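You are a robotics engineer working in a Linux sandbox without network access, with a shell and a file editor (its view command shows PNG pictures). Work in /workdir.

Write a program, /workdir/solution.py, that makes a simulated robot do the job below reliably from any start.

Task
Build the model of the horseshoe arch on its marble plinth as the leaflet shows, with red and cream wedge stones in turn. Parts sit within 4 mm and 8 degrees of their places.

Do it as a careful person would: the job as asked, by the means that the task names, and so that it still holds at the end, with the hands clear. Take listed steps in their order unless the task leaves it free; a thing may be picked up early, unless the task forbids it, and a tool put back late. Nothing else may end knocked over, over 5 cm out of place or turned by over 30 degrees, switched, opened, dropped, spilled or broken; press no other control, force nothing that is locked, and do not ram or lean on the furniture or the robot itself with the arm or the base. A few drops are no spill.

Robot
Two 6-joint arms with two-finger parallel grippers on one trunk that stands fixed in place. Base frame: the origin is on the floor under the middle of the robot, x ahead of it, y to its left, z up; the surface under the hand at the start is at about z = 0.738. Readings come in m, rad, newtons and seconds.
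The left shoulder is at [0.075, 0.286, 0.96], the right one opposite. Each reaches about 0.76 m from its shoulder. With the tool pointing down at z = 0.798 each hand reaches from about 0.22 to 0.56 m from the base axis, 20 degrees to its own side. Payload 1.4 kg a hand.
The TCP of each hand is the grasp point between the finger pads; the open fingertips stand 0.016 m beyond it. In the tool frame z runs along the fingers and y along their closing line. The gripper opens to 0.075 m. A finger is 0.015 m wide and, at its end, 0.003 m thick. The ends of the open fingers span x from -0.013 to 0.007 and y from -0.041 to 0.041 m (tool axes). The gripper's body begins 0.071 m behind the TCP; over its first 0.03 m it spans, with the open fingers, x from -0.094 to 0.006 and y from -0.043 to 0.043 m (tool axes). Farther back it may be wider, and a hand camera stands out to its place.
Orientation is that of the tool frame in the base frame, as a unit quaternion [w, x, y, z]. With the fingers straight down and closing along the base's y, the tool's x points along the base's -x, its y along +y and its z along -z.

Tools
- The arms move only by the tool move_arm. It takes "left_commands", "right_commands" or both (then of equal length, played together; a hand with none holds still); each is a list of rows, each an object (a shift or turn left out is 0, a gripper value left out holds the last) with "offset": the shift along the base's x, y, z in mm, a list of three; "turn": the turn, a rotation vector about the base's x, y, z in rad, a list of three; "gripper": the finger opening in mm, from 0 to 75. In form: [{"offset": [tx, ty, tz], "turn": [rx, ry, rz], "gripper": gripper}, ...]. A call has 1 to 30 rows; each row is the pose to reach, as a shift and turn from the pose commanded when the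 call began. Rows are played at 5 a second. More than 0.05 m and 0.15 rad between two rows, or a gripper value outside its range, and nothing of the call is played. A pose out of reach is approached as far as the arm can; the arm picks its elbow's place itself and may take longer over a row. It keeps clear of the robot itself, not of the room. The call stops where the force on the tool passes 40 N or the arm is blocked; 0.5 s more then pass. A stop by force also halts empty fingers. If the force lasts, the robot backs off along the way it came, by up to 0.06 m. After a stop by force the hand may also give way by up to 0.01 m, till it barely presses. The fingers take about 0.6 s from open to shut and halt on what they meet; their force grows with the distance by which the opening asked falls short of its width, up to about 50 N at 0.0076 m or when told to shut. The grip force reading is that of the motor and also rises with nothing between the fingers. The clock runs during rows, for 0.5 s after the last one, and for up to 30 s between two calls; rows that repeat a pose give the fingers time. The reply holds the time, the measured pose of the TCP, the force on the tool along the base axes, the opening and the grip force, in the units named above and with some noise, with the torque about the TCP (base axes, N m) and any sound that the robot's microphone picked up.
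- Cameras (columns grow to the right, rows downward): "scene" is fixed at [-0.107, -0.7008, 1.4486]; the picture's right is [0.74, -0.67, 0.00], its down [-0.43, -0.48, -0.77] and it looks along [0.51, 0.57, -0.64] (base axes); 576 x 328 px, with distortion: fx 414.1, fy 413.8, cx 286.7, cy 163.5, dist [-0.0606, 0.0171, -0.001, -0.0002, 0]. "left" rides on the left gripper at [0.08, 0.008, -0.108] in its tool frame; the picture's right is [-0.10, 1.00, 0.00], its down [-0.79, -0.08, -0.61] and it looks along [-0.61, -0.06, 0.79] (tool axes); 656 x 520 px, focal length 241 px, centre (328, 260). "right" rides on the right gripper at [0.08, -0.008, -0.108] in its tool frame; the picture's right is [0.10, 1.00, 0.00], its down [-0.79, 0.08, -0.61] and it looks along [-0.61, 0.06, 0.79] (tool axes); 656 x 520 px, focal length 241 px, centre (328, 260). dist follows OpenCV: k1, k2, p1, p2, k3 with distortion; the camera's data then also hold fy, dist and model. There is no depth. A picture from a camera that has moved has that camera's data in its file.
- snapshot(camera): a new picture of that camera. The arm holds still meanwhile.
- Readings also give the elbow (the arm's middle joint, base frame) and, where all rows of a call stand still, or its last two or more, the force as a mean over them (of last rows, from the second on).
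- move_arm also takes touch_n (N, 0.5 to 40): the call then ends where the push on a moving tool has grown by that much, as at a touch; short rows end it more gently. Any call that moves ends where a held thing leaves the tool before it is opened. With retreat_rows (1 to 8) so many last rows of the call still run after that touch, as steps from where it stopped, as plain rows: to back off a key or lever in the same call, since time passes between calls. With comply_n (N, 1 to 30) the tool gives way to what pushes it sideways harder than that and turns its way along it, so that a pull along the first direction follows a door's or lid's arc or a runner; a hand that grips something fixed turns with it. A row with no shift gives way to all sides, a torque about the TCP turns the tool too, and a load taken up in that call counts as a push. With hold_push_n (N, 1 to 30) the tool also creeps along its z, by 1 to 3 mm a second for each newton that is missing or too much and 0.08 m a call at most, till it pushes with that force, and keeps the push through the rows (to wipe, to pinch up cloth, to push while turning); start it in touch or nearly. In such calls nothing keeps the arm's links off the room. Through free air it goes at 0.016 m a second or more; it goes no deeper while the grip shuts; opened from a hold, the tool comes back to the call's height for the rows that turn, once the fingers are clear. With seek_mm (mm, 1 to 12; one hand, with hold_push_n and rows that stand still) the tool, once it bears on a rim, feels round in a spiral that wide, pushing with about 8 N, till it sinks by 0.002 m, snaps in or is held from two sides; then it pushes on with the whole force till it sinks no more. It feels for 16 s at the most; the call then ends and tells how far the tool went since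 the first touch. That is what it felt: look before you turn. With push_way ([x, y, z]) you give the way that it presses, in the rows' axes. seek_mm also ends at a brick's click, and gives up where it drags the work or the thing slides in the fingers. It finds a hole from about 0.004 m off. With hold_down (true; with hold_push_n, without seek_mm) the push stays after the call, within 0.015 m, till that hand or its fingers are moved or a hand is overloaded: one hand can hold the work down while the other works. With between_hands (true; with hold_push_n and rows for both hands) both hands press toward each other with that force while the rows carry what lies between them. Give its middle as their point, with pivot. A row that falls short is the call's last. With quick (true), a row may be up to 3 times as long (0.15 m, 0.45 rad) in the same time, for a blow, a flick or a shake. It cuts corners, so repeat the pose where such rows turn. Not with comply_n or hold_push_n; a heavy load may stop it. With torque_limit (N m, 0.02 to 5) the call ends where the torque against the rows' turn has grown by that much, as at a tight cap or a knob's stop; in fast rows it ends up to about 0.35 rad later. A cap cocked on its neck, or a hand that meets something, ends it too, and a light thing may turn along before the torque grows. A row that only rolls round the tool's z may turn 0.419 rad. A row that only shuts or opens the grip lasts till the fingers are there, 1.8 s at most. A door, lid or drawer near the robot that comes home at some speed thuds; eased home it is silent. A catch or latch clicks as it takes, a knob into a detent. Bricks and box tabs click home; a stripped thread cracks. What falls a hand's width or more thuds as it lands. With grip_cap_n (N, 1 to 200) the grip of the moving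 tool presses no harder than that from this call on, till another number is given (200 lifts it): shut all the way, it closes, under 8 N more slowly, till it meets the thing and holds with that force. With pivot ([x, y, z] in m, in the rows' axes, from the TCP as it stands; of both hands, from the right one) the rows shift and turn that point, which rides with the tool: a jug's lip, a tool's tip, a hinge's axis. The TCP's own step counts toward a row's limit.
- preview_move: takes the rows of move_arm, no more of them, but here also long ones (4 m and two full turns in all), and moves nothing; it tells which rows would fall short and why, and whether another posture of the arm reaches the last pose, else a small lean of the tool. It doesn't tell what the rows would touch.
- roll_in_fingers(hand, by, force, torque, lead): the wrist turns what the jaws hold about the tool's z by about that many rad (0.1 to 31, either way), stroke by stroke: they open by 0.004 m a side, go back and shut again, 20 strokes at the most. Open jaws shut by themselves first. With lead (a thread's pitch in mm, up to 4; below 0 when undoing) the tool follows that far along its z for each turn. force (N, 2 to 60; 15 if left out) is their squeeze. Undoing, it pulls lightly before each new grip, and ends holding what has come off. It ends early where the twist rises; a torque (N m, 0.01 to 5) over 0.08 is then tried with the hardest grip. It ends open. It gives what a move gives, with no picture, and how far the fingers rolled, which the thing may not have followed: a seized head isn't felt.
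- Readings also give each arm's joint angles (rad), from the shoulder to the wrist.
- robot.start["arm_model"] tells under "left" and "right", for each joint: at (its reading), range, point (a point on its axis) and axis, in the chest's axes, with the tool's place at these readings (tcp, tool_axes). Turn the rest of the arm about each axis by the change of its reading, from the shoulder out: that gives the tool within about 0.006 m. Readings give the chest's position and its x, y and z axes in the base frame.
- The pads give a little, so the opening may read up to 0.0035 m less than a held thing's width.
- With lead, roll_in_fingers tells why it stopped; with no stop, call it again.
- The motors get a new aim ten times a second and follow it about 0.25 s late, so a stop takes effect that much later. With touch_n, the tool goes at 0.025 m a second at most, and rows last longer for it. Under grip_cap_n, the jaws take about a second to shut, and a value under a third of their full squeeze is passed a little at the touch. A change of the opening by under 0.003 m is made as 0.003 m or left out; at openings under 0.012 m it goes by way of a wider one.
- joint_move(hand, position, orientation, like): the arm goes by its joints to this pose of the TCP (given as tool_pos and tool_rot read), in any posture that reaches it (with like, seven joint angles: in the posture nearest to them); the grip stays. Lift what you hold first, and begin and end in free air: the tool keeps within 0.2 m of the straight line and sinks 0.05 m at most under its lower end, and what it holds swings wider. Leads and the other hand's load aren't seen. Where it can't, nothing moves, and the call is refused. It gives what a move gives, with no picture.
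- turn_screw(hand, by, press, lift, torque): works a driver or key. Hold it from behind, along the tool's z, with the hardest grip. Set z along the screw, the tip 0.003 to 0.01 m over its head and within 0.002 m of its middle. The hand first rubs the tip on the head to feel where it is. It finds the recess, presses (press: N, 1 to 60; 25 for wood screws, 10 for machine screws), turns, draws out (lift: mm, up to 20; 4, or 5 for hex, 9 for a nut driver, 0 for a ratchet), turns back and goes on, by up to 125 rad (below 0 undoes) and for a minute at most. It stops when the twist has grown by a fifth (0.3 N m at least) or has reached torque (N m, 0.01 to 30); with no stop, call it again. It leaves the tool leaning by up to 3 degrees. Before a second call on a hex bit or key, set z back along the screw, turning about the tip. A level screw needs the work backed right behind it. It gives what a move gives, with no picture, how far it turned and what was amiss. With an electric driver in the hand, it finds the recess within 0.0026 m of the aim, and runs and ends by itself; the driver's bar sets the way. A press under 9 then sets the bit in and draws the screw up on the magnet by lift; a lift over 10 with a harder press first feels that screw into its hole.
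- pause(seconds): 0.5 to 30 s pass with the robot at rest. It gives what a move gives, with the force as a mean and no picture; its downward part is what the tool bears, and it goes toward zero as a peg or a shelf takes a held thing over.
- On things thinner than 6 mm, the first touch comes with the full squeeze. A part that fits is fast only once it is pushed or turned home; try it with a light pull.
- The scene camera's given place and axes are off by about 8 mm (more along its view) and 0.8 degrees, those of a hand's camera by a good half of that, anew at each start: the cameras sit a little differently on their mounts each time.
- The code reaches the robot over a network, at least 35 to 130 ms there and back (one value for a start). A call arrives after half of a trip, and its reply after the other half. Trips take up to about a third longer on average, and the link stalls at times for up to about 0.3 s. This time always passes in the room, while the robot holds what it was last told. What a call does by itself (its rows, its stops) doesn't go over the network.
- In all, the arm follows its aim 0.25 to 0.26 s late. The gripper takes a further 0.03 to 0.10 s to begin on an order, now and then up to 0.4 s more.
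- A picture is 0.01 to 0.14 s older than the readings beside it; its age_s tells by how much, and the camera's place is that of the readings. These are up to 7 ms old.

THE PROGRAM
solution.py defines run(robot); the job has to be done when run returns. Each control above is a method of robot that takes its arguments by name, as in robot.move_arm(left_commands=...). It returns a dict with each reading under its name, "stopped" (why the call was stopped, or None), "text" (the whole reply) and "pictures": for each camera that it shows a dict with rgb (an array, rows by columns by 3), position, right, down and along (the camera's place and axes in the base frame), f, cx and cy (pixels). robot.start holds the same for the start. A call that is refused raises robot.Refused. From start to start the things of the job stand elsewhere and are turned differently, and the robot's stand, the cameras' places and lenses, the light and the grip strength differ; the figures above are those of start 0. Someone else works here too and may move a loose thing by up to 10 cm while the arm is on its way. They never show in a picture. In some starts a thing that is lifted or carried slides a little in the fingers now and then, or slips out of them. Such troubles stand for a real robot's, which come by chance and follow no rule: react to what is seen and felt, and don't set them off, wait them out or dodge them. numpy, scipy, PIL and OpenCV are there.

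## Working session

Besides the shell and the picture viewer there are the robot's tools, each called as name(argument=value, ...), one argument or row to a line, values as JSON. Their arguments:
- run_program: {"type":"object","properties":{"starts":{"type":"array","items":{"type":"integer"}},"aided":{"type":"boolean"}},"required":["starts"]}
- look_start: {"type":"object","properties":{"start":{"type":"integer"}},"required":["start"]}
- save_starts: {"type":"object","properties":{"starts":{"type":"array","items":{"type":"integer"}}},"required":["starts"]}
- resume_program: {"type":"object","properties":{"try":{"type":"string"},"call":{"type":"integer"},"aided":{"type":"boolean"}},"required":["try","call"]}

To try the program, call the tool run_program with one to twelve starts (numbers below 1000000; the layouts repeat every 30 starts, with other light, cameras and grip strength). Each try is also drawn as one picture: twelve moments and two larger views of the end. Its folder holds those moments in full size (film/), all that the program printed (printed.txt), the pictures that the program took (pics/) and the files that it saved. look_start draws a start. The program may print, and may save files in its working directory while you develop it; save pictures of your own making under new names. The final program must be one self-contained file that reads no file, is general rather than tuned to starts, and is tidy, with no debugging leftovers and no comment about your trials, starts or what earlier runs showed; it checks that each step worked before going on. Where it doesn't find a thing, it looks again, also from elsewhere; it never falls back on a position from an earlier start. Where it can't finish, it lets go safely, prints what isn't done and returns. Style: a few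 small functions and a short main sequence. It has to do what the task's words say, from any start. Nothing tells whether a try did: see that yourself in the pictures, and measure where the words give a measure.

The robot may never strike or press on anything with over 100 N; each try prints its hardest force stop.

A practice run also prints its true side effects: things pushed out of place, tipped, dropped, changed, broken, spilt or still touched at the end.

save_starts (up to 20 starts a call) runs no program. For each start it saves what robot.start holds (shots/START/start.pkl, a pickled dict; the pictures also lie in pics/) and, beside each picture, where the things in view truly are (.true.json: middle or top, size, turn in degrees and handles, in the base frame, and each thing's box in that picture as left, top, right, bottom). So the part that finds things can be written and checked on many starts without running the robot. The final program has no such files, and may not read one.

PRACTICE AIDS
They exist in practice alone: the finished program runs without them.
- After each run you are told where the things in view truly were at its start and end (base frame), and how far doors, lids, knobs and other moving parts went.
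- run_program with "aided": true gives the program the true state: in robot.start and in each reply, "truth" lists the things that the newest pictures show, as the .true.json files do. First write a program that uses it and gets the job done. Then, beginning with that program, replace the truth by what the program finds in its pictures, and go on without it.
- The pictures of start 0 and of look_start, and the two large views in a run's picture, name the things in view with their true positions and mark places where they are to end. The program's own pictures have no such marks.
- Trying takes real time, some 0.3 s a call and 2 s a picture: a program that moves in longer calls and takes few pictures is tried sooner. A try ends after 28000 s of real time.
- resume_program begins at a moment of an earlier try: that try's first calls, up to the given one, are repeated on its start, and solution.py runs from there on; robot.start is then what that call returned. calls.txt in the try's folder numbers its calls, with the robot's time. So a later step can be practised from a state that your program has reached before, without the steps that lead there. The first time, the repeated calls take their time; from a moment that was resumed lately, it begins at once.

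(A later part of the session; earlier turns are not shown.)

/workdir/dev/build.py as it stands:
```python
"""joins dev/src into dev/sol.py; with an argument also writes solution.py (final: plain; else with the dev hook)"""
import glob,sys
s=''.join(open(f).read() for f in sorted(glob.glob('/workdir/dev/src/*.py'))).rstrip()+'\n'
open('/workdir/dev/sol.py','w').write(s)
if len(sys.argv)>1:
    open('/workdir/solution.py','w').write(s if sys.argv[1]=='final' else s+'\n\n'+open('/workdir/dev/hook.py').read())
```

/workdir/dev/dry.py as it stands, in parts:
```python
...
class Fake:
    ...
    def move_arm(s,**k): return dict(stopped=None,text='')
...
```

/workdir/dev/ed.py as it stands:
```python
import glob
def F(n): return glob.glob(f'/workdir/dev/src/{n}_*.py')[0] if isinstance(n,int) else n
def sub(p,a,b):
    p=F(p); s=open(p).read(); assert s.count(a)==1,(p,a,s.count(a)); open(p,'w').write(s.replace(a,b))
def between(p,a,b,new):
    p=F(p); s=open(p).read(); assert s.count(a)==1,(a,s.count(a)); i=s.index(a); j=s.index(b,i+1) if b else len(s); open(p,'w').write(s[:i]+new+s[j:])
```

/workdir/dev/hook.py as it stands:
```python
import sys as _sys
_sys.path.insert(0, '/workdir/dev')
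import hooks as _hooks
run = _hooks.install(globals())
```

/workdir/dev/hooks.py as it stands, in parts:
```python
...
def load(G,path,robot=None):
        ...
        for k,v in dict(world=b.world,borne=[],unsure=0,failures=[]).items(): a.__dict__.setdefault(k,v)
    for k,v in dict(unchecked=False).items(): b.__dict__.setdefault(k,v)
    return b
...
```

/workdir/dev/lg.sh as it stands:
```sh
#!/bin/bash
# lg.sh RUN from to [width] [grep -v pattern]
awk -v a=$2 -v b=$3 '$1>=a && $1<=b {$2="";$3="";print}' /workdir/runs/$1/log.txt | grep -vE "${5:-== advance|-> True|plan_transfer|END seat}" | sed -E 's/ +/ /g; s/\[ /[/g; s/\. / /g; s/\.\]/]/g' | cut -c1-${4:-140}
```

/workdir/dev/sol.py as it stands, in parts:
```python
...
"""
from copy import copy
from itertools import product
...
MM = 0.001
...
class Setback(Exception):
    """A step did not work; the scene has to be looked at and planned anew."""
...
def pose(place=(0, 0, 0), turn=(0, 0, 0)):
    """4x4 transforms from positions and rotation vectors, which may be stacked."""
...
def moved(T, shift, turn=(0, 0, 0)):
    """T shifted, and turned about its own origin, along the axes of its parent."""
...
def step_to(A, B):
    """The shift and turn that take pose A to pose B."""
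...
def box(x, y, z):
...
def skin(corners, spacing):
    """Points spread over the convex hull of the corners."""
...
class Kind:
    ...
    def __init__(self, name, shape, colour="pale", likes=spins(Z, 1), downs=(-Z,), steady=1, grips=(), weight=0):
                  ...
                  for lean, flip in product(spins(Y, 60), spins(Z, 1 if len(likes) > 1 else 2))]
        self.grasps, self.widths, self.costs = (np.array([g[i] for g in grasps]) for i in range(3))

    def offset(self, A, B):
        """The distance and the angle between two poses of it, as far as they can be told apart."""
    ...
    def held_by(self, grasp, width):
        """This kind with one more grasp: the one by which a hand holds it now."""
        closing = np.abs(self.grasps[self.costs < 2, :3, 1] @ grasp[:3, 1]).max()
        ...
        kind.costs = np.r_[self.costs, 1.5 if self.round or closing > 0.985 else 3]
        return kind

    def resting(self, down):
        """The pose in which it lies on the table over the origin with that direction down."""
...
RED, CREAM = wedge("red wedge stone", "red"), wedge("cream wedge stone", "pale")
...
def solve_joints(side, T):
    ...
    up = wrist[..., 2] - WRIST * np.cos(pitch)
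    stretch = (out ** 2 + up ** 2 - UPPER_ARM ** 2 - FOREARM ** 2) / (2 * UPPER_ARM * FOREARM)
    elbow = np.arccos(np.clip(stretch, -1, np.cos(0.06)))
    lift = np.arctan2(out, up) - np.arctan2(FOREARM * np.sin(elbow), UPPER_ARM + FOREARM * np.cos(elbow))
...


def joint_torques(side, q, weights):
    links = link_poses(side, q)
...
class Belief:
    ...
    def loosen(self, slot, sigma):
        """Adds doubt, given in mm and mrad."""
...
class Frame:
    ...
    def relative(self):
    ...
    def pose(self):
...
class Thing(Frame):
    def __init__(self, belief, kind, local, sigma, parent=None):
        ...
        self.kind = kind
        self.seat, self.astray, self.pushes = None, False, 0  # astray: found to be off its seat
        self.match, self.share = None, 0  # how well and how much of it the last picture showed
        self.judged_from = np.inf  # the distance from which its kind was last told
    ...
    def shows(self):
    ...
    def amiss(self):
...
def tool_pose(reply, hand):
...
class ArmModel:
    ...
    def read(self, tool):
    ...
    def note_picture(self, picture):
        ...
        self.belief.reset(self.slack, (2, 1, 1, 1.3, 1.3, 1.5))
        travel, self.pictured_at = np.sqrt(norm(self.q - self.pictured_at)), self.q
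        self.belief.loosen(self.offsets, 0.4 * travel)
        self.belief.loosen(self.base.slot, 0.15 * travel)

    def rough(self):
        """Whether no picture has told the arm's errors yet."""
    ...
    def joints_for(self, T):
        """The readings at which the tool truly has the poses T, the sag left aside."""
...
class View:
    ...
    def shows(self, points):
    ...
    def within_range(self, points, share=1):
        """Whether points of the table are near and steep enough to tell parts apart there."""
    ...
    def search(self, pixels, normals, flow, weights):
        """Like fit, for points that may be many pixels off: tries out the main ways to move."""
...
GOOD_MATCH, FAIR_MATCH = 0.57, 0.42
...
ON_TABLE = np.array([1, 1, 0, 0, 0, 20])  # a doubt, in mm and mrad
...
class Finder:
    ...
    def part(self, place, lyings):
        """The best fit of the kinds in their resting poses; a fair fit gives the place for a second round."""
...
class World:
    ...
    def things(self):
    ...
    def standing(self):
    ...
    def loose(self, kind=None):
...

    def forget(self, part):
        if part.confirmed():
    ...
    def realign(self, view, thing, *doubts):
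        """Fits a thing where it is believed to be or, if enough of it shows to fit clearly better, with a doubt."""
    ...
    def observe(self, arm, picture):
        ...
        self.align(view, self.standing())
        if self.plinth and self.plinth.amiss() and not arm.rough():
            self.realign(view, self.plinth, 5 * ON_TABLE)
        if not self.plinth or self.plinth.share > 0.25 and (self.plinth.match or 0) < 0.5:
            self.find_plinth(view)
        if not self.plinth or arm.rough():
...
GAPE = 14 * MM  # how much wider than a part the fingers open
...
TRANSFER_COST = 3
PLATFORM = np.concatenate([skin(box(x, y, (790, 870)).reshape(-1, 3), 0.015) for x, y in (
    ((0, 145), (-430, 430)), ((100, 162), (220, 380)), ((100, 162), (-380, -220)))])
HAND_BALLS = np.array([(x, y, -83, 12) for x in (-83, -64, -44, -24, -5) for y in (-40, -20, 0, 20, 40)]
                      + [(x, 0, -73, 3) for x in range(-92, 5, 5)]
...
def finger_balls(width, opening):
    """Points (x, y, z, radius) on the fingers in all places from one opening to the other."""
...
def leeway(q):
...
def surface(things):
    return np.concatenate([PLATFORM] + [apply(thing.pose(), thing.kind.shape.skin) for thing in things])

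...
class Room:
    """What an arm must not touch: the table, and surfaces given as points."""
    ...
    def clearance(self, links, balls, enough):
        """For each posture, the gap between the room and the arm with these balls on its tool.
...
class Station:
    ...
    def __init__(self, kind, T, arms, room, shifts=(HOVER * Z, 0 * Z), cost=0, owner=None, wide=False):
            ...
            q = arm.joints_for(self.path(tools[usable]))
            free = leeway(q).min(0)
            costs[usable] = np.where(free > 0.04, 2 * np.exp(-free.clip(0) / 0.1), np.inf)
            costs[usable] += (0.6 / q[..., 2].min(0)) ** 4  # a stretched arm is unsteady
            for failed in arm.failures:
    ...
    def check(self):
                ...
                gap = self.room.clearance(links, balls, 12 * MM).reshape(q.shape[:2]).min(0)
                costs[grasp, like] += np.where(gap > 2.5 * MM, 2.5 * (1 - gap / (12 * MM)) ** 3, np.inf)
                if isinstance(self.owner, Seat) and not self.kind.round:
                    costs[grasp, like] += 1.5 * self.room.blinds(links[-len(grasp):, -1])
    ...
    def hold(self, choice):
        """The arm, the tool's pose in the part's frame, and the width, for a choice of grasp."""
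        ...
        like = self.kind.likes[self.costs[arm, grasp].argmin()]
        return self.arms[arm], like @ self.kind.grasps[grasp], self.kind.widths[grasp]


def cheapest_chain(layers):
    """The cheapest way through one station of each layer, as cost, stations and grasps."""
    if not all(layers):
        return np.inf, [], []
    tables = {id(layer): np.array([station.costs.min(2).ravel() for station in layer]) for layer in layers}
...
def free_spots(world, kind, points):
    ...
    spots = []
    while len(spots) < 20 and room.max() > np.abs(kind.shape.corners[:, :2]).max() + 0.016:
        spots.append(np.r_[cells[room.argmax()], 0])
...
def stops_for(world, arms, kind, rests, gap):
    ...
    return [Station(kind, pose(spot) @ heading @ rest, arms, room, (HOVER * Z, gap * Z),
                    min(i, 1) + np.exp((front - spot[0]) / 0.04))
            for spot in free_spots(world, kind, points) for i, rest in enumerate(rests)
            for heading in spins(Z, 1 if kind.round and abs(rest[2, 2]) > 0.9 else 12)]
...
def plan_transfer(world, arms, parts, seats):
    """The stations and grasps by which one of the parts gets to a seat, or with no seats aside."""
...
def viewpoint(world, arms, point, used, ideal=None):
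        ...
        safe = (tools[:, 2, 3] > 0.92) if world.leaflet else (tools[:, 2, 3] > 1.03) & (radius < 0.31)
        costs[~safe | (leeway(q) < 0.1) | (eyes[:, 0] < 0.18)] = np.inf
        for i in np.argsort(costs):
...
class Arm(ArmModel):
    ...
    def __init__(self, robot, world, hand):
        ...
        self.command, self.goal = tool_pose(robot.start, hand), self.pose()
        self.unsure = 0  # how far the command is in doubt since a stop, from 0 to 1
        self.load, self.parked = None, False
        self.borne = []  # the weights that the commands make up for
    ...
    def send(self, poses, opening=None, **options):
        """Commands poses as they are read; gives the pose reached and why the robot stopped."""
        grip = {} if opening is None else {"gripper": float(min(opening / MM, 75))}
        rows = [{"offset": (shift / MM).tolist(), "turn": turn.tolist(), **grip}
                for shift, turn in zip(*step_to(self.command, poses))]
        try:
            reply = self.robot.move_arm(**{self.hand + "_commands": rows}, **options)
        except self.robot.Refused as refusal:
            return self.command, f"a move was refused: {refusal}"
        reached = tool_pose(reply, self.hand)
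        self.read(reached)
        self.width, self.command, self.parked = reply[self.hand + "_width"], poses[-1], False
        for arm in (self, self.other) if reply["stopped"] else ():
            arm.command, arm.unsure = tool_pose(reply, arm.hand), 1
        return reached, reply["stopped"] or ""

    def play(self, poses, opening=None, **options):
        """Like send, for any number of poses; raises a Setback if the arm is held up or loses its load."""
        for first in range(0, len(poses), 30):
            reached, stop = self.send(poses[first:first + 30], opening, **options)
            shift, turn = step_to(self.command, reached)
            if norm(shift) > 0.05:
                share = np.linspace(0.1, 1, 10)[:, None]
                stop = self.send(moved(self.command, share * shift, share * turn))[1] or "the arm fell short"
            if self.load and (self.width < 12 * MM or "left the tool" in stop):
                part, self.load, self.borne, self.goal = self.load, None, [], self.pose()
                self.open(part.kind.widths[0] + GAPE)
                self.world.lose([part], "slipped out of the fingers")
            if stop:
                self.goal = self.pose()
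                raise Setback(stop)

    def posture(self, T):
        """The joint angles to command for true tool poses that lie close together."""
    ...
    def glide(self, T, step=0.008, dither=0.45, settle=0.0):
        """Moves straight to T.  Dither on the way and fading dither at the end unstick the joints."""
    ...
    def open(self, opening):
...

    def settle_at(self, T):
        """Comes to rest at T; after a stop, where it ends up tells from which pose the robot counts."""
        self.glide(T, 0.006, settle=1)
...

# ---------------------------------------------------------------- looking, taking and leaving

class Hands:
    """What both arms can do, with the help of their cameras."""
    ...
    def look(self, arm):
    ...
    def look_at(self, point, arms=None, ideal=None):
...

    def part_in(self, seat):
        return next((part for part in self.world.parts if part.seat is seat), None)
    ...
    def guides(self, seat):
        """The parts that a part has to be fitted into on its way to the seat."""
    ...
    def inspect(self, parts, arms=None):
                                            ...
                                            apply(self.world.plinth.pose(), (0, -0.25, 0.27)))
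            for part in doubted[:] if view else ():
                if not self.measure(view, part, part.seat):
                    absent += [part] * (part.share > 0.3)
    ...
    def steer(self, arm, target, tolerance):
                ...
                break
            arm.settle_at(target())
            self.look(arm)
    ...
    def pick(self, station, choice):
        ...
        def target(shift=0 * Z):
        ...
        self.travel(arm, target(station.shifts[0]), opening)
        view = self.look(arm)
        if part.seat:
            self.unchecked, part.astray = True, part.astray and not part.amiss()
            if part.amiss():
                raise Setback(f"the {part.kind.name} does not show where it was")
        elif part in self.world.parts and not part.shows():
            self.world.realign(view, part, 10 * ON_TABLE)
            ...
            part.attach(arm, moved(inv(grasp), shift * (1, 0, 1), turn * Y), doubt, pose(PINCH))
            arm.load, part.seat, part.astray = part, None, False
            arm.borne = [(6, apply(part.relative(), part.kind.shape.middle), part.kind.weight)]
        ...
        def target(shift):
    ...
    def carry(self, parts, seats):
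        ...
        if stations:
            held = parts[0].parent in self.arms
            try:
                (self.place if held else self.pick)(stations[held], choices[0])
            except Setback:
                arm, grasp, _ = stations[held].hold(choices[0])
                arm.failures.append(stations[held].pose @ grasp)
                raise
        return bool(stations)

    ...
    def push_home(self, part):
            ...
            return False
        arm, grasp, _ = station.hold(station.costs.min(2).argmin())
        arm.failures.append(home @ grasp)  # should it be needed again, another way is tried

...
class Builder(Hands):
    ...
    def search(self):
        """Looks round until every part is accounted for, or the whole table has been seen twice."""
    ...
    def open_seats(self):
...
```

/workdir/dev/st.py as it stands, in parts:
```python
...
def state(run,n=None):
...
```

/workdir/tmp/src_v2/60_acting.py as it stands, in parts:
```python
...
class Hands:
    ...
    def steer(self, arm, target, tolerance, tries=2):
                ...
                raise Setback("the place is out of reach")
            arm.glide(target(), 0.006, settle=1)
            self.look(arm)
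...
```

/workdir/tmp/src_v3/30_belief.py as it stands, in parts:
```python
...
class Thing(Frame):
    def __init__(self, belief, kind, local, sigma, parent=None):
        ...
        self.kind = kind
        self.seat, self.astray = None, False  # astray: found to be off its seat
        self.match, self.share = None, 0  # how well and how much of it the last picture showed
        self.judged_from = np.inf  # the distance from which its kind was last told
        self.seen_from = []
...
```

```bash
cd /workdir/dev; export OMP_NUM_THREADS=1; cat > t1.py <<'E'
import glob,re,numpy as np
allv=[]
for d in sorted(glob.glob('/workdir/runs/021_*')+glob.glob('/workdir/runs/019_*')):
    out=[];want=0
    for l in open(d+'/log.txt'):
        m=re.search(r'place St\((\w+) \[(.*?)\]',l)
        if m: want=float(m[2].split()[2])>(759 if m[1] in('foot',) else 770)
        if ' pic' in l and want and 'pick' not in l:
            want=0; v=[(a,float(b),float(c)) for a,b,c in re.findall(r'(\w{3}) (\d\.\d\d)/(\d\.\d)',l)]
            p=[x for x in v if x[0]=='mar']
            allv.append(p[0][1:] if p else (0,0))
            if not p or p[0][1]<.5: out.append(f"{l.split()[0]}:"+','.join(f"{a}{b}/{c}" for a,b,c in v))
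    if out: print(d[-11:],*out[:6],len(out))
a=np.array(allv); print(len(a),np.percentile(a,[2,10,50,90],axis=0))
E
python t1.py
```

```text
019_start60 333:red0.87/0.8,cre0.74/0.3 357:red0.79/0.8,cre0.56/0.4 381:cre0.84/0.8,red0.67/0.7 404:cre0.69/0.4,cre0.75/0.6 443:red0.89/0.8,cre0.81/0.7 5
019_start62 477:red0.8/0.8,spr0.79/0.2 537:red0.91/0.8,spr0.87/0.2 595:red0.88/0.8,tym0.73/0.5 655:red0.89/0.8,spr0.72/0.1 784:tym0.62/0.5 842:red0.93/0.2,tym0.66/0.5 8
019_start63 419:red0.92/0.8,tym0.76/0.5 444:cre0.81/0.8,red0.94/0.2 494:red0.84/0.8,cre0.89/0.3 563:cre0.9/0.8,red0.88/0.7 591:cre0.9/0.8,red0.89/0.7 5
019_start64 284:mar0.33/0.2,tym0.9/0.9,spr0.56/0.4 419:red0.88/0.8,cre0.91/0.3 459:red0.94/0.8,cre0.72/0.4 481:cre0.74/0.8,red0.84/0.7 504:cre0.74/0.9,cre0.83/0.6 542:red0.85/0.9,cre0.87/0.6 6
019_start66 365:cre0.91/0.8,red0.7/0.3 386:red0.86/0.8,cre0.85/0.3 423:red0.65/0.3,red0.87/0.6 445:cre0.84/0.8,red0.83/0.4 472:cre0.83/0.8,cre0.78/0.6 513:red0.83/0.7,cre0.85/0.6 7
019_start67 247:mar0.49/0.1,tym0.85/0.9,spr0.84/0.2 375:red0.79/0.8,cre0.78/0.3 414:red0.88/0.9,cre0.84/0.3 439:cre0.96/0.8,red0.67/0.7 478:cre0.81/0.8,cre0.74/0.6 5
019_start68 230:tym1.0/0.9,spr0.73/0.4 323:cre0.87/0.8,red0.89/0.4 345:red0.86/0.8,cre0.75/0.2 402:red0.77/0.7,cre0.83/0.6 426:cre0.92/0.8,red0.78/0.7 469:cre0.84/0.7,red0.86/0.6 6
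019_start69 298:cre0.87/0.8,tym0.86/0.5 342:red0.86/0.8,cre0.82/0.3 366:red0.8/0.8,cre0.81/0.3 388:cre0.94/0.8,red0.62/0.6 412:cre0.55/0.9,cre0.52/0.6 602:cre0.74/0.8,red0.86/0.3 10
019_start70 294:mar0.44/0.4,spr0.82/0.8,cap0.6/1.0 392:cre0.93/0.8,red0.96/0.4 437:red0.89/0.8,cre0.93/0.2 477:red0.6/0.5,red0.84/0.6 519:cre0.78/0.9,red0.88/0.7 562:cre0.74/0.8,red0.85/0.6 9
019_start72 229:mar0.43/0.1,tym1.0/0.9,spr0.63/0.3 296:mar0.49/0.3,cre0.94/0.8,red0.8/1.0 344:red0.93/0.8,cre0.82/0.4 383:red0.71/0.8,cre0.9/0.3 407:cre0.9/0.8,red0.87/0.6 432:cre0.8/0.8,cre0.92/0.6 7
021_start73 321:tym0.81/0.9,spr0.9/0.1 450:cre0.75/0.8,red0.83/0.4 471:red0.8/0.8,cre0.82/0.3 495:red0.77/0.7,cre0.79/0.6 522:cre0.88/0.7,red0.69/0.7 562:cre0.81/0.7,red0.72/0.6 7
021_start75 322:cre0.73/0.8,red0.89/0.3 405:red0.94/0.8,cre0.82/0.5 429:cre0.79/0.9,red0.75/0.7 474:cre0.85/0.8,cre0.6/0.6 514:red0.84/0.9,cre0.66/0.7 757:cre0.79/0.8,tym0.81/0.5 9
021_start78 363:mar0.42/0.1,tym0.81/0.9,spr0.85/0.1 435:cre0.9/0.8,red0.83/0.2 482:red0.87/0.8,cre0.85/0.3 509:red0.84/0.8,cre0.85/0.5 532:cre0.88/0.8,red0.85/0.3 572:cre0.88/0.8,red0.87/0.5 12
021_start79 277:tym0.88/0.9,spr0.72/0.3 387:cre0.79/0.8,red0.98/0.3 412:red0.86/0.8,cre0.94/0.3 451:red0.93/0.8,cre0.65/0.3 473:cre0.87/0.8,red0.8/0.4 527:cre0.77/0.7,red0.84/0.6 7
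021_start81 235:tym0.82/0.9,spr0.74/0.3 332:cre0.94/0.8,tym0.69/0.5 354:red0.92/0.8,cre0.87/0.3 3
021_start82 253:mar0.44/0.1,tym1.03/0.9,spr0.6/0.3 329:cre0.87/0.8,tym0.62/0.5 377:red0.83/0.8,cre0.85/0.3 401:red0.89/0.8,cre0.78/0.3 426:cre0.78/0.8,red0.95/0.6 453:cre0.87/0.8,cre0.72/0.6 7
021_start83 304:cre0.83/0.8,red0.96/0.3 350:red0.88/0.8,cre0.89/0.3 397:cre0.8/0.8,red0.88/0.7 439:mar0.38/0.0,cre0.85/0.9,cre0.5/0.7 508:mar0.02/0.1,red0.86/0.7,cre0.07/0.7 741:mar0.38/0.1,red0.86/0.7,cre0.79/0.6 6
021_start84 347:cre0.86/0.8,red0.9/0.2 372:red0.81/0.8,cre0.62/0.5 395:mar0.46/0.0,red0.84/0.9,cre0.69/0.4 420:cre0.8/0.9,red0.84/0.7 457:cre0.71/0.8,cre0.81/0.6 5
396 [[0.   0.  ]
 [0.   0.  ]
 [0.68 0.3 ]
 [0.83 0.7 ]]
```

```bash
cd /workdir/dev; export OMP_NUM_THREADS=1; cat > e1.py <<'E'
from ed import *
# 1, 2: exact resync after stops
sub(60,'''        self.unsure = 0  # how far the command is in doubt since a stop, from 0 to 1
''','''        self.stopped_at = None  # the joint angles at a stop, after which the command is in doubt
''')
between(60,'''        grip = {} if opening is None''','''    def play(''','''        grip = {} if opening is None else {"gripper": float(min(opening / MM, 75))}
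        self.anchor()
        rows = [{"offset": (shift / MM).tolist(), "turn": turn.tolist(), **grip}
                for shift, turn in zip(*step_to(self.command, poses))]
        try:
            reply = self.robot.move_arm(**{self.hand + "_commands": rows}, **options)
        except self.robot.Refused as refusal:
            return self.command, f"a move was refused: {refusal}"
        self.command, self.parked = poses[-1], False
        return tool_pose(reply, self.hand), self.note(reply)

    def note(self, reply):
        """Takes in the readings after a move; gives why it was cut short, if it was."""
        self.read(tool_pose(reply, self.hand))
        self.width = reply[self.hand + "_width"]
        stop = reply["stopped"] or "a pose was out of reach" * ("out of reach" in reply["text"])
        for arm in (self, self.other) if stop else ():
            arm.command, arm.stopped_at = tool_pose(reply, arm.hand), list(reply[arm.hand + "_joint angles"])
        return stop

    def anchor(self):
        """After a stop, names the pose from which the robot is to count its rows."""
        if self.stopped_at:
            turn = np.roll(Rotation.from_matrix(self.command[:3, :3]).as_quat(), 1)
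            with suppress(self.robot.Refused):
                reply = self.robot.joint_move(hand=self.hand, position=self.command[:3, 3].tolist(),
                                              orientation=turn.tolist(), like=self.stopped_at)
                self.stopped_at = None
                self.note(reply)

''')
between(60,'''
    def settle_at(''','''

# ---------------------------------------------------------------- looking''','')
sub(60,"arm.settle_at(target())","arm.glide(target(), 0.006, settle=1)")
sub(10,"from copy import copy","from contextlib import suppress\nfrom copy import copy")
# 3
between(50,"PLATFORM = np","HAND_BALLS =",'''TRUNK = np.concatenate([skin(box(*extent).reshape(-1, 3), 0.015) for extent in (
    ((0, 145), (-430, 430), (790, 870)), ((30, 100), (-25, 25), (870, 1400)),
    ((100, 162), (220, 430), (790, 885)), ((100, 162), (-430, -220), (790, 885)))])
''')
sub(50,"[PLATFORM]","[TRUNK]")
# 4
sub(50,"np.abs(kind.shape.corners[:, :2]).max() + 0.016","norm(kind.shape.corners[:, :2], axis=1).max() + 0.016")
sub(50,'''                    min(i, 1) + np.exp((front - spot[0]) / 0.04))
            for spot in free_spots(world, kind, points) for i, rest in enumerate(rests)''','''                    min(i, 1) + 0.02 * rank + np.exp((front - spot[0]) / 0.04))
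            for rank, spot in enumerate(free_spots(world, kind, points)) for i, rest in enumerate(rests)''')
# 5
sub(20,'''        self.grasps, self.widths, self.costs = (np.array([g[i] for g in grasps]) for i in range(3))
''','''        self.grasps, self.widths, self.costs = (np.array([g[i] for g in grasps]) for i in range(3))
        self.margins = np.ones(len(grasps))
''')
sub(20,'''the one by which a hand holds it now."""''','''the one by which a hand holds it now, which needs less margin."""''')
sub(20,'''        return kind

    def resting''','''        kind.margins = np.r_[self.margins, 0.5]
        return kind

    def resting''')
sub(50,'''            free = leeway(q).min(0)
            costs[usable] = np.where(free > 0.04, 2''','''            free, needed = leeway(q).min(0), 0.04 * kind.margins[usable.nonzero()[0]]
            costs[usable] = np.where(free > needed, 2''')
sub(50,'''                costs[grasp, like] += np.where(gap > 2.5 * MM, 2.5 * (1 - gap / (12 * MM)) ** 3, np.inf)
''','''                needed = 2.5 * MM * self.kind.margins[grasp]
                costs[grasp, like] += np.where(gap > needed, 2.5 * (1 - gap / (12 * MM)) ** 3, np.inf)
''')
sub(50,"(0.6 / q[..., 2].min(0)) ** 4","(0.7 / q[..., 2].min(0)) ** 4")
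sub(50,'''        return self.arms[arm], like @ self.kind.grasps[grasp], self.kind.widths[grasp]
''','''        return self.arms[arm], like @ self.kind.grasps[grasp], self.kind.widths[grasp]

    def blame(self, choice):
        """Makes later plans avoid this choice of grasp here."""
        arm, grasp, _ = self.hold(choice)
        arm.failures.append(self.pose @ grasp)
''')
sub(60,'''            held = parts[0].parent in self.arms
            try:
                (self.place if held else self.pick)(stations[held], choices[0])
            except Setback:
                arm, grasp, _ = stations[held].hold(choices[0])
                arm.failures.append(stations[held].pose @ grasp)
                raise
''','''            part = stations[0].owner
            held = part.parent in self.arms
            if part.picks > 3 and not held:  # the plans for this part go round in circles
                stations[1].blame(choices[0])
            try:
                (self.place if held else self.pick)(stations[held], choices[0])
            except Setback:
                stations[held].blame(choices[0])
                raise
''')
sub(60,'''        arm, grasp, _ = station.hold(station.costs.min(2).argmin())
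        arm.failures.append(home @ grasp)  # should''','''        choice = station.costs.min(2).argmin()
        arm, grasp, _ = station.hold(choice)
        station.blame(choice)  # should''')
sub(60,"arm.load, part.seat, part.astray = part, None, False","arm.load, part.seat, part.astray, part.picks = part, None, False, part.picks + 1")
sub(30,'''        self.seat, self.astray, self.pushes = None, False, 0  # astray: found to be off its seat
''','''        self.seat, self.astray = None, False  # astray: found to be off its seat
        self.picks = self.pushes = 0
''')
# 6
sub(30,'''        travel, self.pictured_at = np.sqrt(norm(self.q - self.pictured_at)), self.q
        self.belief.loosen(self.offsets, 0.4 * travel)
        self.belief.loosen(self.base.slot, 0.15 * travel)
''','''        travel, strain = np.sqrt(norm(self.q - self.pictured_at)), abs(stretch(self.q) - stretch(self.pictured_at))
        self.belief.loosen(self.offsets, 0.4 * travel)
        self.belief.loosen(self.base.slot, 0.15 * travel + 8 * strain)
        self.pictured_at = self.q
''')
sub(20,'''def joint_torques(''','''def stretch(q):
    """From 0 to 1, how near the arm is to being straight, where its readings err in other ways."""
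    return np.clip((0.8 - q[..., 2]) / 0.35, 0, 1)


def joint_torques(''')
sub(20,"    stretch = (out ** 2","    cosine = (out ** 2")
sub(20,"np.clip(stretch, -1,","np.clip(cosine, -1,")
sub(50,"(leeway(q) < 0.1) | (eyes","(leeway(q) < 0.1) | (stretch(q - 0.1) > 0) | (eyes")
sub(40,'''        if self.plinth and self.plinth.amiss() and not arm.rough():
            self.realign(view, self.plinth, 5 * ON_TABLE)
        if not self.plinth or self.plinth.share > 0.25 and (self.plinth.match or 0) < 0.5:
''','''        near = self.plinth and view.within_range(self.plinth.pose()[:3, 3]) and not stretch(arm.q)
        if near and self.plinth.amiss() and not arm.rough():
            self.realign(view, self.plinth, 5 * ON_TABLE)
        if not self.plinth or near and self.plinth.share > 0.25 and (self.plinth.match or 0) < 0.5:
''')
sub(40,'''    def forget(self''','''    def model_shows(self):
        """Whether the last picture, on the whole, bore out the plinth and what is built on it."""
        return sum(thing.share * (thing.match - FAIR_MATCH) for thing in self.things()
                   if self.plinth in (thing, thing.parent) and thing.match is not None) >= 0

    def forget(self''')
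E
python e1.py; python build.py; python ts.py 021_start75 500 700; ./lg.sh 021_start75 510 625 190 '== advance|-> True|plan_transfer|END seat|look_at|-> \[\['
```

```text
@516 s16(-1,0,0)y-1 @520 s9(2,0,1)y-1 @550 s13(1,0,0) @562 s11(3,-1,0) @564 s9(4,0,1) 
511 pic193 r off [-0.6 1 -3.4] [3 3 0] w29.4 n18 mar 0.47/0.2 red 0.80/0.9 load [0 -0.1 0.4 2.2 4 -1.6]
511 place St(red [445 73 980]) 1201 right tilt 54 grip [4.7 -0.1 10.6] w29 cost 6.2 q [33 35 66 40 46 -38]
514 pic194 r off [2.2 -0.8 2.5] [2 -7 3] w29.4 n18 red 0.84/0.9 cre 0.66/0.7 load [-0 -0 0.7 2.1 4 -0.6]
516 pic195 r off [0.4 2.1 -0 ] [1 -6 2] w29.4 n18 mar 0.90/0.0 red 0.74/0.5 cre 0.58/0.7 load [-0 -0.1 0.7 1.1 4.1 -0.1]
518 pic196 r off [0 1.1 -1.4] [1 -0 1] w29.4 n18 cre 0.48/0.7 red 0.69/0.7 load [-0 -0.1 0.7 1.1 4.1 -0.1]
518 advance_to right [0 0 3] [0 0 1000] 0.002
520 pic197 r off [-1.5 0.9 4.7] [6 -6 3] w29.4 n18 cre 0.42/0.6 red 0.71/0.7 load [-0 -0.1 0.7 1.1 4 -0.1]
522 pic198 r off [-0.7 1.3 5.1] [7 -8 3] w29.4 n18 cre 0.44/0.7 red 0.68/0.7 load [-0 -0.1 0.8 1.1 4 -0.1]
524 pic199 r off [-0.2 1.7 6.2] [9 -9 3] w29.4 n18 cre 0.56/0.7 red 0.72/0.7 load [-0 -0.1 0.8 1.1 4 -0.1]
524 -> False
526 pic200 r off [-0.5 0.4 3.9] [4 -6 -0] w29.4 n18 red 0.71/0.4 cre 0.41/0.7 LOW cream[443 48] load [-0.1 -0.1 0.8 0.9 5.1 0.4]
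528 pic201 r off [0 0.2 -2.3] [-2 2 -2] w29.4 n18 cre 0.51/0.7 red 0.70/0.7 load [-0.1 -0.1 0.8 0.9 5.1 0.4]
528 advance_to right [0 0 3] [0 0 1000] 0.002
530 pic202 r off [1.1 0.8 4.6] [6 -8 -1] w29.4 n18 mar 0.92/0.0 red 0.71/0.4 cre 0.42/0.7 LOW cream[443 48] load [-0.1 -0.1 0.8 0.7 4.9 0.4]
532 pic203 r off [0.8 1.4 5.2] [11 -12 1] w29.4 n18 red 0.63/0.4 cre 0.43/0.7 load [-0 -0.1 0.8 0.3 4.7 0.4]
534 pic204 r off [0.4 1.9 5.8] [12 -12 3] w29.4 n18 red 0.49/0.4 cre 0.38/0.7 LOW cream[443 47] load [-0 -0.1 0.8 0.5 4.5 0.2]
534 -> False
536 pic205 r off [0.7 0.8 -1.3] [-2 -0 -3] w29.4 n18 mar 0.89/0.0 red 0.71/0.5 cre 0.30/0.7 LOW cream[443 47] load [-0.1 -0.1 0.9 1 5.2 0.2]
538 pic206 r off [-1.3 0.2 -0.6] [-0 -3 -2] w29.4 n18 cre 0.40/0.6 red 0.67/0.7 LOW cream[443 47] load [-0.1 -0.1 0.9 1 5.2 0.2]
538 advance_to right [1 -0 3] [0 0 1000] 0.002
540 pic207 r off [1.2 2 3.8] [11 -11 0] w29.4 n18 red 0.75/0.5 cre 0.39/0.7 LOW cream[443 47] load [-0.1 -0.1 0.9 1.6 5 0.1]
542 pic208 r off [0.7 1.7 5 ] [12 -9 -1] w29.4 n18 mar 0.83/0.0 red 0.79/0.5 cre 0.66/0.7 load [-0.1 -0.1 0.9 2.1 3.1 -0.4]
544 pic209 r off [0.7 2.1 5.8] [15 -9 -2] w29.4 n18 red 0.77/0.5 cre 0.75/0.7 load [-0.1 -0.1 0.9 2.5 1.5 -0.8]
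544 -> False
546 pic210 r off [-0.2 -0.2 2.8] [0 -4 -2] w29.4 n18 red 0.74/0.3 cre 0.65/0.6 LOW red[442 26] load [-0.2 -0.2 0.9 2.3 1.6 -0.4]
548 pic211 r off [0.5 0.2 -2.6] [0 -1 -0] w29.4 n18 cre 0.76/0.6 red 0.40/0.7 LOW red[442 26] load [-0.2 -0.2 0.9 2.3 1.6 -0.4]
548 advance_to right [-1 0 3] [0 0 1000] 0.002
550 pic212 r off [0.6 0.7 4.4] [11 -9 3] w29.4 n18 red 0.57/0.3 cre 0.78/0.7 LOW red[442 26] load [-0.2 -0.2 0.9 2 1.4 -0.4]
552 pic213 r off [0.9 0.9 5.1] [12 -11 1] w29.4 n18 red 0.57/0.3 cre 0.73/0.7 load [-0.1 -0.2 0.9 1.5 1.1 -0.4]
554 pic214 r off [1.2 0.7 6.1] [14 -11 1] w29.4 n18 red 0.56/0.4 cre 0.62/0.7 load [-0.1 -0.2 0.8 1.8 0.9 -1 ]
554 -> False
556 pic215 r off [1.1 1 -1.9] [-2 -3 0] w29.4 n18 mar 0.87/0.0 red 0.74/0.5 cre 0.74/0.7 load [-0.1 -0.2 0.9 2.3 -0.2 -0.9]
558 pic216 r off [-0.2 0.4 -0.3] [-3 -1 -1] w29.4 n18 mar 0.85/0.0 red 0.72/0.5 cre 0.84/0.7 load [-0.1 -0.3 0.8 3.2 -1.1 -1.1]
558 advance_to right [2 -0 3] [0 0 1000] 0.002
560 pic217 r off [1.4 0.5 4.7] [10 -12 -3] w29.4 n18 mar 0.61/0.0 red 0.79/0.4 cre 0.81/0.7 load [-0.1 -0.2 0.9 2.9 -0 -0.4]
562 pic218 r off [0.7 1.4 5 ] [11 -9 -1] w29.4 n18 mar 0.76/0.0 red 0.87/0.5 cre 0.86/0.7 load [-0.2 -0.2 0.9 3.2 -0.8 -0.1]
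564 pic219 r off [0.2 1.3 6 ] [12 -6 -2] w29.4 n18 mar 0.82/0.0 red 0.77/0.4 cre 0.77/0.7 load [-0.2 -0.2 0.9 3.5 -1.6 0.2]
564 -> False
566 pic220 r off [-0.4 -0.5 -0.1] [-1 3 -2] w29.4 n18 cre 0.50/0.6 red 0.70/0.6 load [-0.2 -0.2 0.9 3.5 -1.6 0.2]
566 advance_to right [-2 0 3] [0 0 1000] 0.002
568 pic221 r off [1.5 2.2 3.1] [8 -11 2] w29.4 n18 cre 0.61/0.7 red 0.65/0.7 load [-0.2 -0.2 0.9 3.5 -1.6 0.2]
570 pic222 r off [-0 2.1 4.3] [8 -13 5] w29.4 n18 cre 0.59/0.6 red 0.71/0.6 load [-0.2 -0.2 0.9 3.5 -1.6 0.2]
572 pic223 r off [-0.6 1.7 5.7] [8 -9 4] w29.4 n18 cre 0.71/0.6 red 0.70/0.6 load [-0.2 -0.2 0.9 3.5 -1.6 0.2]
572 -> False
574 pic224 r off [-0.2 0.2 1.2] [-1 -3 0] w29.4 n18 red 0.58/0.4 cre 0.63/0.7 load [-0.2 -0.2 0.9 3.5 -1.4 0.2]
574 advance_to right [0 0 3] [0 0 1000] 0.0045
576 pic225 r off [1.1 2.7 2.9] [7 -8 0] w29.4 n18 mar 0.77/0.0 red 0.55/0.4 cre 0.69/0.7 load [-0.2 -0.2 0.9 3.4 -1.9 0.4]
581 pic226 r off [-1.7 -0.2 3.7] [1 -8 -2] w43.5 n18 red 0.85/0.7 cre 0.85/0.7
581 inspect [right]
583 pic227 r off [3.8 -1.7 -2.2] [-9 14 -2] w43.5 n18 mar 0.69/0.2 red 0.65/0.7 cre 0.74/0.6 LOW cream[443 47]
586 pic228 l off [2 1.4 1.4] [4 9 -1] w43.5 n18 mar 0.90/0.1 cre 0.87/0.7 red 0.82/0.5
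586 arch s8[-0.9,-0.7,0.4]0m115 s9[3.1,-1.3,0.5]1m87 s10[-1.4,-0.8,0.4]0m82 s11[2.1,-1.1,-0.4]0m86 s12[-1.2,-0.3,-0.3]1m80 s13[0.5,-1.2,-2.4]1m82 s14[-0.9,-0.9,-0.8]1m81 s15[1.2,-1.4,-2.3]3m
586 push_home red[439 -4]
586 -> False
586 set_aside red[444 74]
586 pick St(red [444 74 979]) 1011 right tilt 54 grip [5 -0 11] w30 cost 3.8 q [33 35 66 40 47 -38]
589 pic229 r off [-0.1 -4.4 2.4] [-2 2 -7] w43.5 n18 red 0.72/0.7 cre 0.48/0.6
592 pic230 r off [-0.7 0.2 0.3] [-2 0 -1] w43.5 n18 mar 0.96/0.0 red 0.54/0.4 cre 0.65/0.6 LOW red[441 24]
596 pic231 r off [-2.3 -0.6 0.6] [-7 4 -0] w29.7 n18 red 0.24/0.7 cre 0.29/0.6 LOW cream[442 46] red[442 74] load [0 -0 0 0 0 -0]
596 place St(red [461 -191 751]) 1201 right tilt 26 grip [-4.9 0 11.1] w30 cost 3.1 q [-2 50 93 39 62 88]
599 pic232 r off [-0.2 1.8 1.3] [-3 -4 12] w29.7 n18 mar 0.54/0.1 red 0.40/1.0 LOW red[460 -190] load [0 0 0 0 0 -0]
604 pic233 r off [-1.7 -0.1 -3 ] [-4 6 3] w43.5 n18 mar 0.35/0.1 red 0.83/1.0
604 inspect
607 pic234 l off [0.1 0.7 -0.9] [7 9 -3] w43.5 n18 mar 0.90/0.2 cre 0.16/0.7 red 0.77/0.5 LOW cream[441 46]
609 pic235 l off [0.4 1.3 -1.9] [1 12 4] w43.5 n18 mar 1.02/0.1 cre 0.38/0.7 red 0.80/0.7 LOW cream[443 48]
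611 pic236 l off [0.4 -2 -3 ] [3 3 -1] w43.5 n18 mar 0.93/0.3 cre 0.86/0.9 cre 0.30/0.9 LOW cream[442 48]
614 pic237 r off [-0 -2.9 3.7] [3 0 1] w43.5 n18 mar 0.61/0.2 cre 0.35/0.8 red 0.80/0.9 LOW cream[442 48] shaft[449 144]
614 forget cream[442 48]
614 !! SETBACK the cream wedge stone is not on its seat
614 PRINT Setback: the cream wedge stone is not on its seat
616 pic238 r off [-2 0.8 3.3] [1 -6 7] w43.5 n18 mar 0.61/0.5 cre 0.93/0.4 red 0.78/0.6
618 pic239 r off [-1.3 1.8 0.9] [2 9 9] w43.5 n18 mar 0.62/0.6 red 0.68/0.2 spr 0.68/0.4
618 push_home red[440 -4]
618 -> False
618 set_aside cream[446 100]
618 pick St(cream [446 100 975]) 1006 right tilt 64 grip [5 -0 11] w30 cost 2.7 q [34 33 77 19 42 -29]
620 pic240 r off [-3.6 -3.1 4.5] [-3 -1 -2] w43.5 n18 cre 0.52/1.0 red 0.86/0.5
623 pic241 r off [-0.3 -0.9 2.8] [-0 -3 -0] w43.5 n18 red 0.58/0.5 tym 0.77/0.1
625 pic242 r off [-2 0.9 -0.3] [-2 -3 5] w43.5 n18 tym 0.09/0.1 red 0.71/0.5
```

```bash
cd /workdir/dev; export OMP_NUM_THREADS=1; cat > t1.py <<'E'
from st import *
import re
np.set_printoptions(precision=1,suppress=True,linewidth=200)
for run in sys.argv[1:]:
  for l in open(f'/workdir/runs/{run}/log.txt'):
    m=re.search(r'place St\(red \[(.*?)\]\) (\d+) (\w+) tilt (\d+) grip \[(.*?)\].* q \[(.*?)\]',l)
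    if m and float(m[1].split()[2])>977:
        n=int(l.split()[0]); b=state(run,n); arm=b.arms[m[3]=='right']; part=arm.load; w=b.world
        for p in w.parts: p.picks=0
        seat=b.seats[17]; q=np.radians([float(x) for x in m[6].split()])
        tools=w.plinth.pose()@seat.local@RED.likes@inv(part.relative())
        T=tools[np.argmin([norm(arm.joints_for(t)-q) for t in tools])]
        room=Room(surface(w.standing())); balls=finger_balls(.03,.03+GAPE)
        gaps=room.clearance(moved(T,np.outer([0,3,7,11],Z*MM))[:,None],balls,.012)
        st,ch=plan_transfer(w,b.arms,[part],[seat])
        tries=sum('advance_to' in x for x in open(f'/workdir/runs/{run}/log.txt') if n<=int(x.split()[0])<n+66 and '1000' in x)
        print(run,n,'tilt',m[4],'grip',m[5],'gaps',gaps*1e3,'now',len(st),'tries',tries)
E
python t1.py 021_start7{3,5,8,9} 021_start8{2,3,4} 019_start{60,63,64,67,68,70,72} 2>&1 | tail -22
```

```text
021_start73 601 tilt 50 grip -3.8 -0.1 10.3 gaps [1.3 3.5 5.1 6.2] now 2 tries 1
021_start75 511 tilt 54 grip  4.7 -0.1 10.6 gaps [0.8 0.6 0.5 3.4] now 3 tries 7
021_start75 898 tilt 55 grip  5.3 -0.1 12.8 gaps [0.8 1.1 2.4 4.8] now 3 tries 7
021_start78 608 tilt 55 grip  4.9  0.1 11.  gaps [1.3 1.3 0.9 3.7] now 2 tries 7
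021_start78 746 tilt 55 grip  5.6  0.  10.6 gaps [1.4 1.2 1.  3.8] now 3 tries 7
021_start78 1182 tilt 48 grip  3.9  0.  10.  gaps [0.8 1.1 1.1 3.9] now 3 tries 6
021_start79 564 tilt 42 grip -5.9  0.  11.6 gaps [1.  1.  2.2 4.7] now 3 tries 1
021_start79 613 tilt 55 grip  1.   0.1 10.1 gaps [0.7 1.1 3.  5.9] now 3 tries 2
021_start82 519 tilt 48 grip  3.3 -0.  11.6 gaps [2.3 4.3 6.4 7.8] now 2 tries 1
021_start83 505 tilt 42 grip -4.9 -0.1 11.2 gaps [0.8 0.9 2.4 4.5] now 3 tries 7
021_start83 738 tilt 42 grip -4.3  0.1 11.7 gaps [0.2 0.7 3.3 5.5] now 3 tries 1
021_start84 514 tilt 47 grip -6.  -0.1 13.9 gaps [3.4 3.9 4.6 6.7] now 2 tries 1
019_start60 441 tilt 48 grip -6.2  0.1 11.4 gaps [1.5 1.9 2.6 4.8] now 2 tries 1
019_start64 539 tilt 55 grip -0.4  0.1  9.8 gaps [0.1 0.6 2.9 5.5] now 3 tries 1
019_start67 532 tilt 36 grip -8.7 -0.1 13.8 gaps [0.9 0.8 0.9 4. ] now 3 tries 6
019_start68 504 tilt 42 grip  4.7  0.1 11.6 gaps [1.4 1.3 2.6 5.2] now 2 tries 1
019_start70 605 tilt 55 grip -7.4 -0.2 13.7 gaps [0.6 0.8 1.3 4.4] now 3 tries 7
019_start70 663 tilt 55 grip -8.1 -0.  14.  gaps [0.5 1.1 0.8 4.4] now 3 tries 6
019_start70 723 tilt 56 grip -8.3  0.  14.1 gaps [0.3 1.2 1.1 4.5] now 2 tries 1
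019_start72 456 tilt 55 grip  3.9 -0.  11.4 gaps [0.7 1.6 4.7 7.9] now 2 tries 1
```

```bash
cd /workdir/dev; export OMP_NUM_THREADS=1; cat > e1.py <<'E'
from ed import *
sub(50,'''                needed = 2.5 * MM * self.kind.margins[grasp]
                costs[grasp, like] += np.where(gap > needed, 2.5 * (1 - gap / (12 * MM)) ** 3, np.inf)
''','''                spare = gap / MM - 1.3 - 1.2 * self.kind.margins[grasp]
                costs[grasp, like] += np.where(spare > 0, 2.5 * (1 - gap / (12 * MM)) ** 3 + np.exp(-spare), np.inf)
''')
sub(60,'''        view = self.look(arm)
        for guide in self.guides(seat) if seat else ():
''','''        view = self.look(arm)
        if seat and not self.world.model_shows():
            self.look_for_plinth()
            raise Setback("the model does not show where it was")
        for guide in self.guides(seat) if seat else ():
''')
sub(60,'''    def part_in(self''','''    def look_for_plinth(self):
        for _ in range(4):
            if self.look_at(self.world.plinth.pose()[:3, 3]) and self.world.plinth.shows():
                break

    def part_in(self''')
sub(60,'''            for part in doubted[:] if view else ():
''','''            if view and not attempt and not self.world.model_shows():
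                self.look_for_plinth()
                continue
            for part in doubted[:] if view else ():
''')
sub('hooks.py',"    for k,v in dict(unchecked=False)","    for p in b.world.parts: p.__dict__.setdefault('picks',0)\n    for a in b.arms: a.__dict__.setdefault('stopped_at',None)\n    for k,v in dict(unchecked=False)")
E
python e1.py; python build.py; cat > t2.py <<'E'
from st import *
import re
np.set_printoptions(precision=1,suppress=True,linewidth=200)
for run in sys.argv[1:]:
  done=set(); out=[]
  for n in checkpoints(run):
    b=state(run,n); seats=b.open_seats()
    if not seats or any(a.load for a in b.arms) or not b.world.ground: continue
    i=b.seats.index(seats[0]); key=(i,len(seats))
    if key in done or i<13 or not b.world.loose(seats[0].kind): continue
    done.add(key)
    for a in b.arms: a.failures=[]
    st,ch=plan_transfer(b.world,b.arms,b.world.loose(seats[0].kind),seats)
    out.append(f"s{b.seats.index(st[-1].owner)}:n{len(st)-1},c{st[-1].costs.min(2).ravel()[ch[-1]]:.1f},k{np.isfinite(st[-1].costs).sum()}" if st else f"s{i}:NONE")
  print(run,*out,flush=True)
E
(python t2.py 021_start7{3,5,8,9} 021_start8{2,3,4} 2>&1 | tail -22 > ../tmp/o1 &  python t2.py 019_start{60,63,64,67,68,70,72} 2>&1 | tail -22 > ../tmp/o2; wait); cat ../tmp/o1 ../tmp/o2
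```

```text
021_start73 s14:n1,c2.0,k50 s13:n1,c6.0,k64 s16:n1,c5.3,k48 s15:n2,c2.5,k39 s17:n2,c5.4,k6
021_start75 s13:n1,c1.9,k98 s14:n1,c3.9,k74 s16:n1,c3.6,k61 s15:n2,c3.5,k54 s17:n2,c6.2,k11 s16:n1,c4.2,k51
021_start78 s14:n1,c2.0,k54 s13:n1,c3.8,k68 s15:n1,c4.0,k66 s16:n1,c4.8,k42 s17:n2,c5.8,k6 s14:n1,c2.2,k59 s15:n3,c4.6,k47
021_start79 s13:n1,c2.0,k61 s14:n2,c4.3,k71 s16:n1,c3.8,k58 s15:n1,c4.7,k43 s17:n2,c5.6,k5
021_start82 s13:n1,c2.1,k73 s14:n1,c3.7,k77 s15:n1,c2.4,k59 s16:n1,c4.2,k45 s17:n1,c5.1,k5
021_start83 s13:n1,c1.9,k71 s14:n1,c4.5,k90 s16:n1,c3.7,k66 s15:n1,c4.6,k56 s17:n2,c4.8,k9 s16:n1,c2.5,k57
021_start84 s13:n1,c2.6,k66 s14:n1,c4.2,k71 s16:n1,c2.3,k64 s15:n2,c4.2,k44 s17:n2,c4.9,k8
019_start60 s14:n1,c2.1,k66 s13:n1,c4.0,k66 s16:n1,c2.5,k50 s15:n1,c5.7,k54 s17:n2,c5.5,k5
019_start63 s13:n1,c1.9,k39 s14:n2,c1.9,k71 s15:n1,c2.0,k50 s16:n2,c2.0,k40
019_start64 s13:n1,c2.1,k68 s14:n2,c2.2,k64 s15:n1,c2.5,k64 s15:n1,c4.0,k47 s17:n2,c5.8,k5
019_start67 s13:n1,c2.0,k94 s14:n1,c2.8,k81 s16:n1,c2.0,k70 s15:n1,c4.6,k63 s17:n2,c5.4,k10
019_start68 s14:n1,c2.2,k20 s13:n2,c1.9,k48 s16:n1,c2.1,k41 s15:n2,c2.3,k32 s17:n3,c6.3,k2
019_start70 s13:n1,c2.0,k52 s14:n2,c2.0,k69 s15:n1,c5.0,k46 s16:n2,c2.5,k35 s17:n2,c5.3,k3
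019_start72 s14:n1,c3.1,k74 s13:n1,c4.9,k73 s15:n1,c2.2,k57 s16:n1,c4.8,k46 s17:n1,c4.9,k4
```

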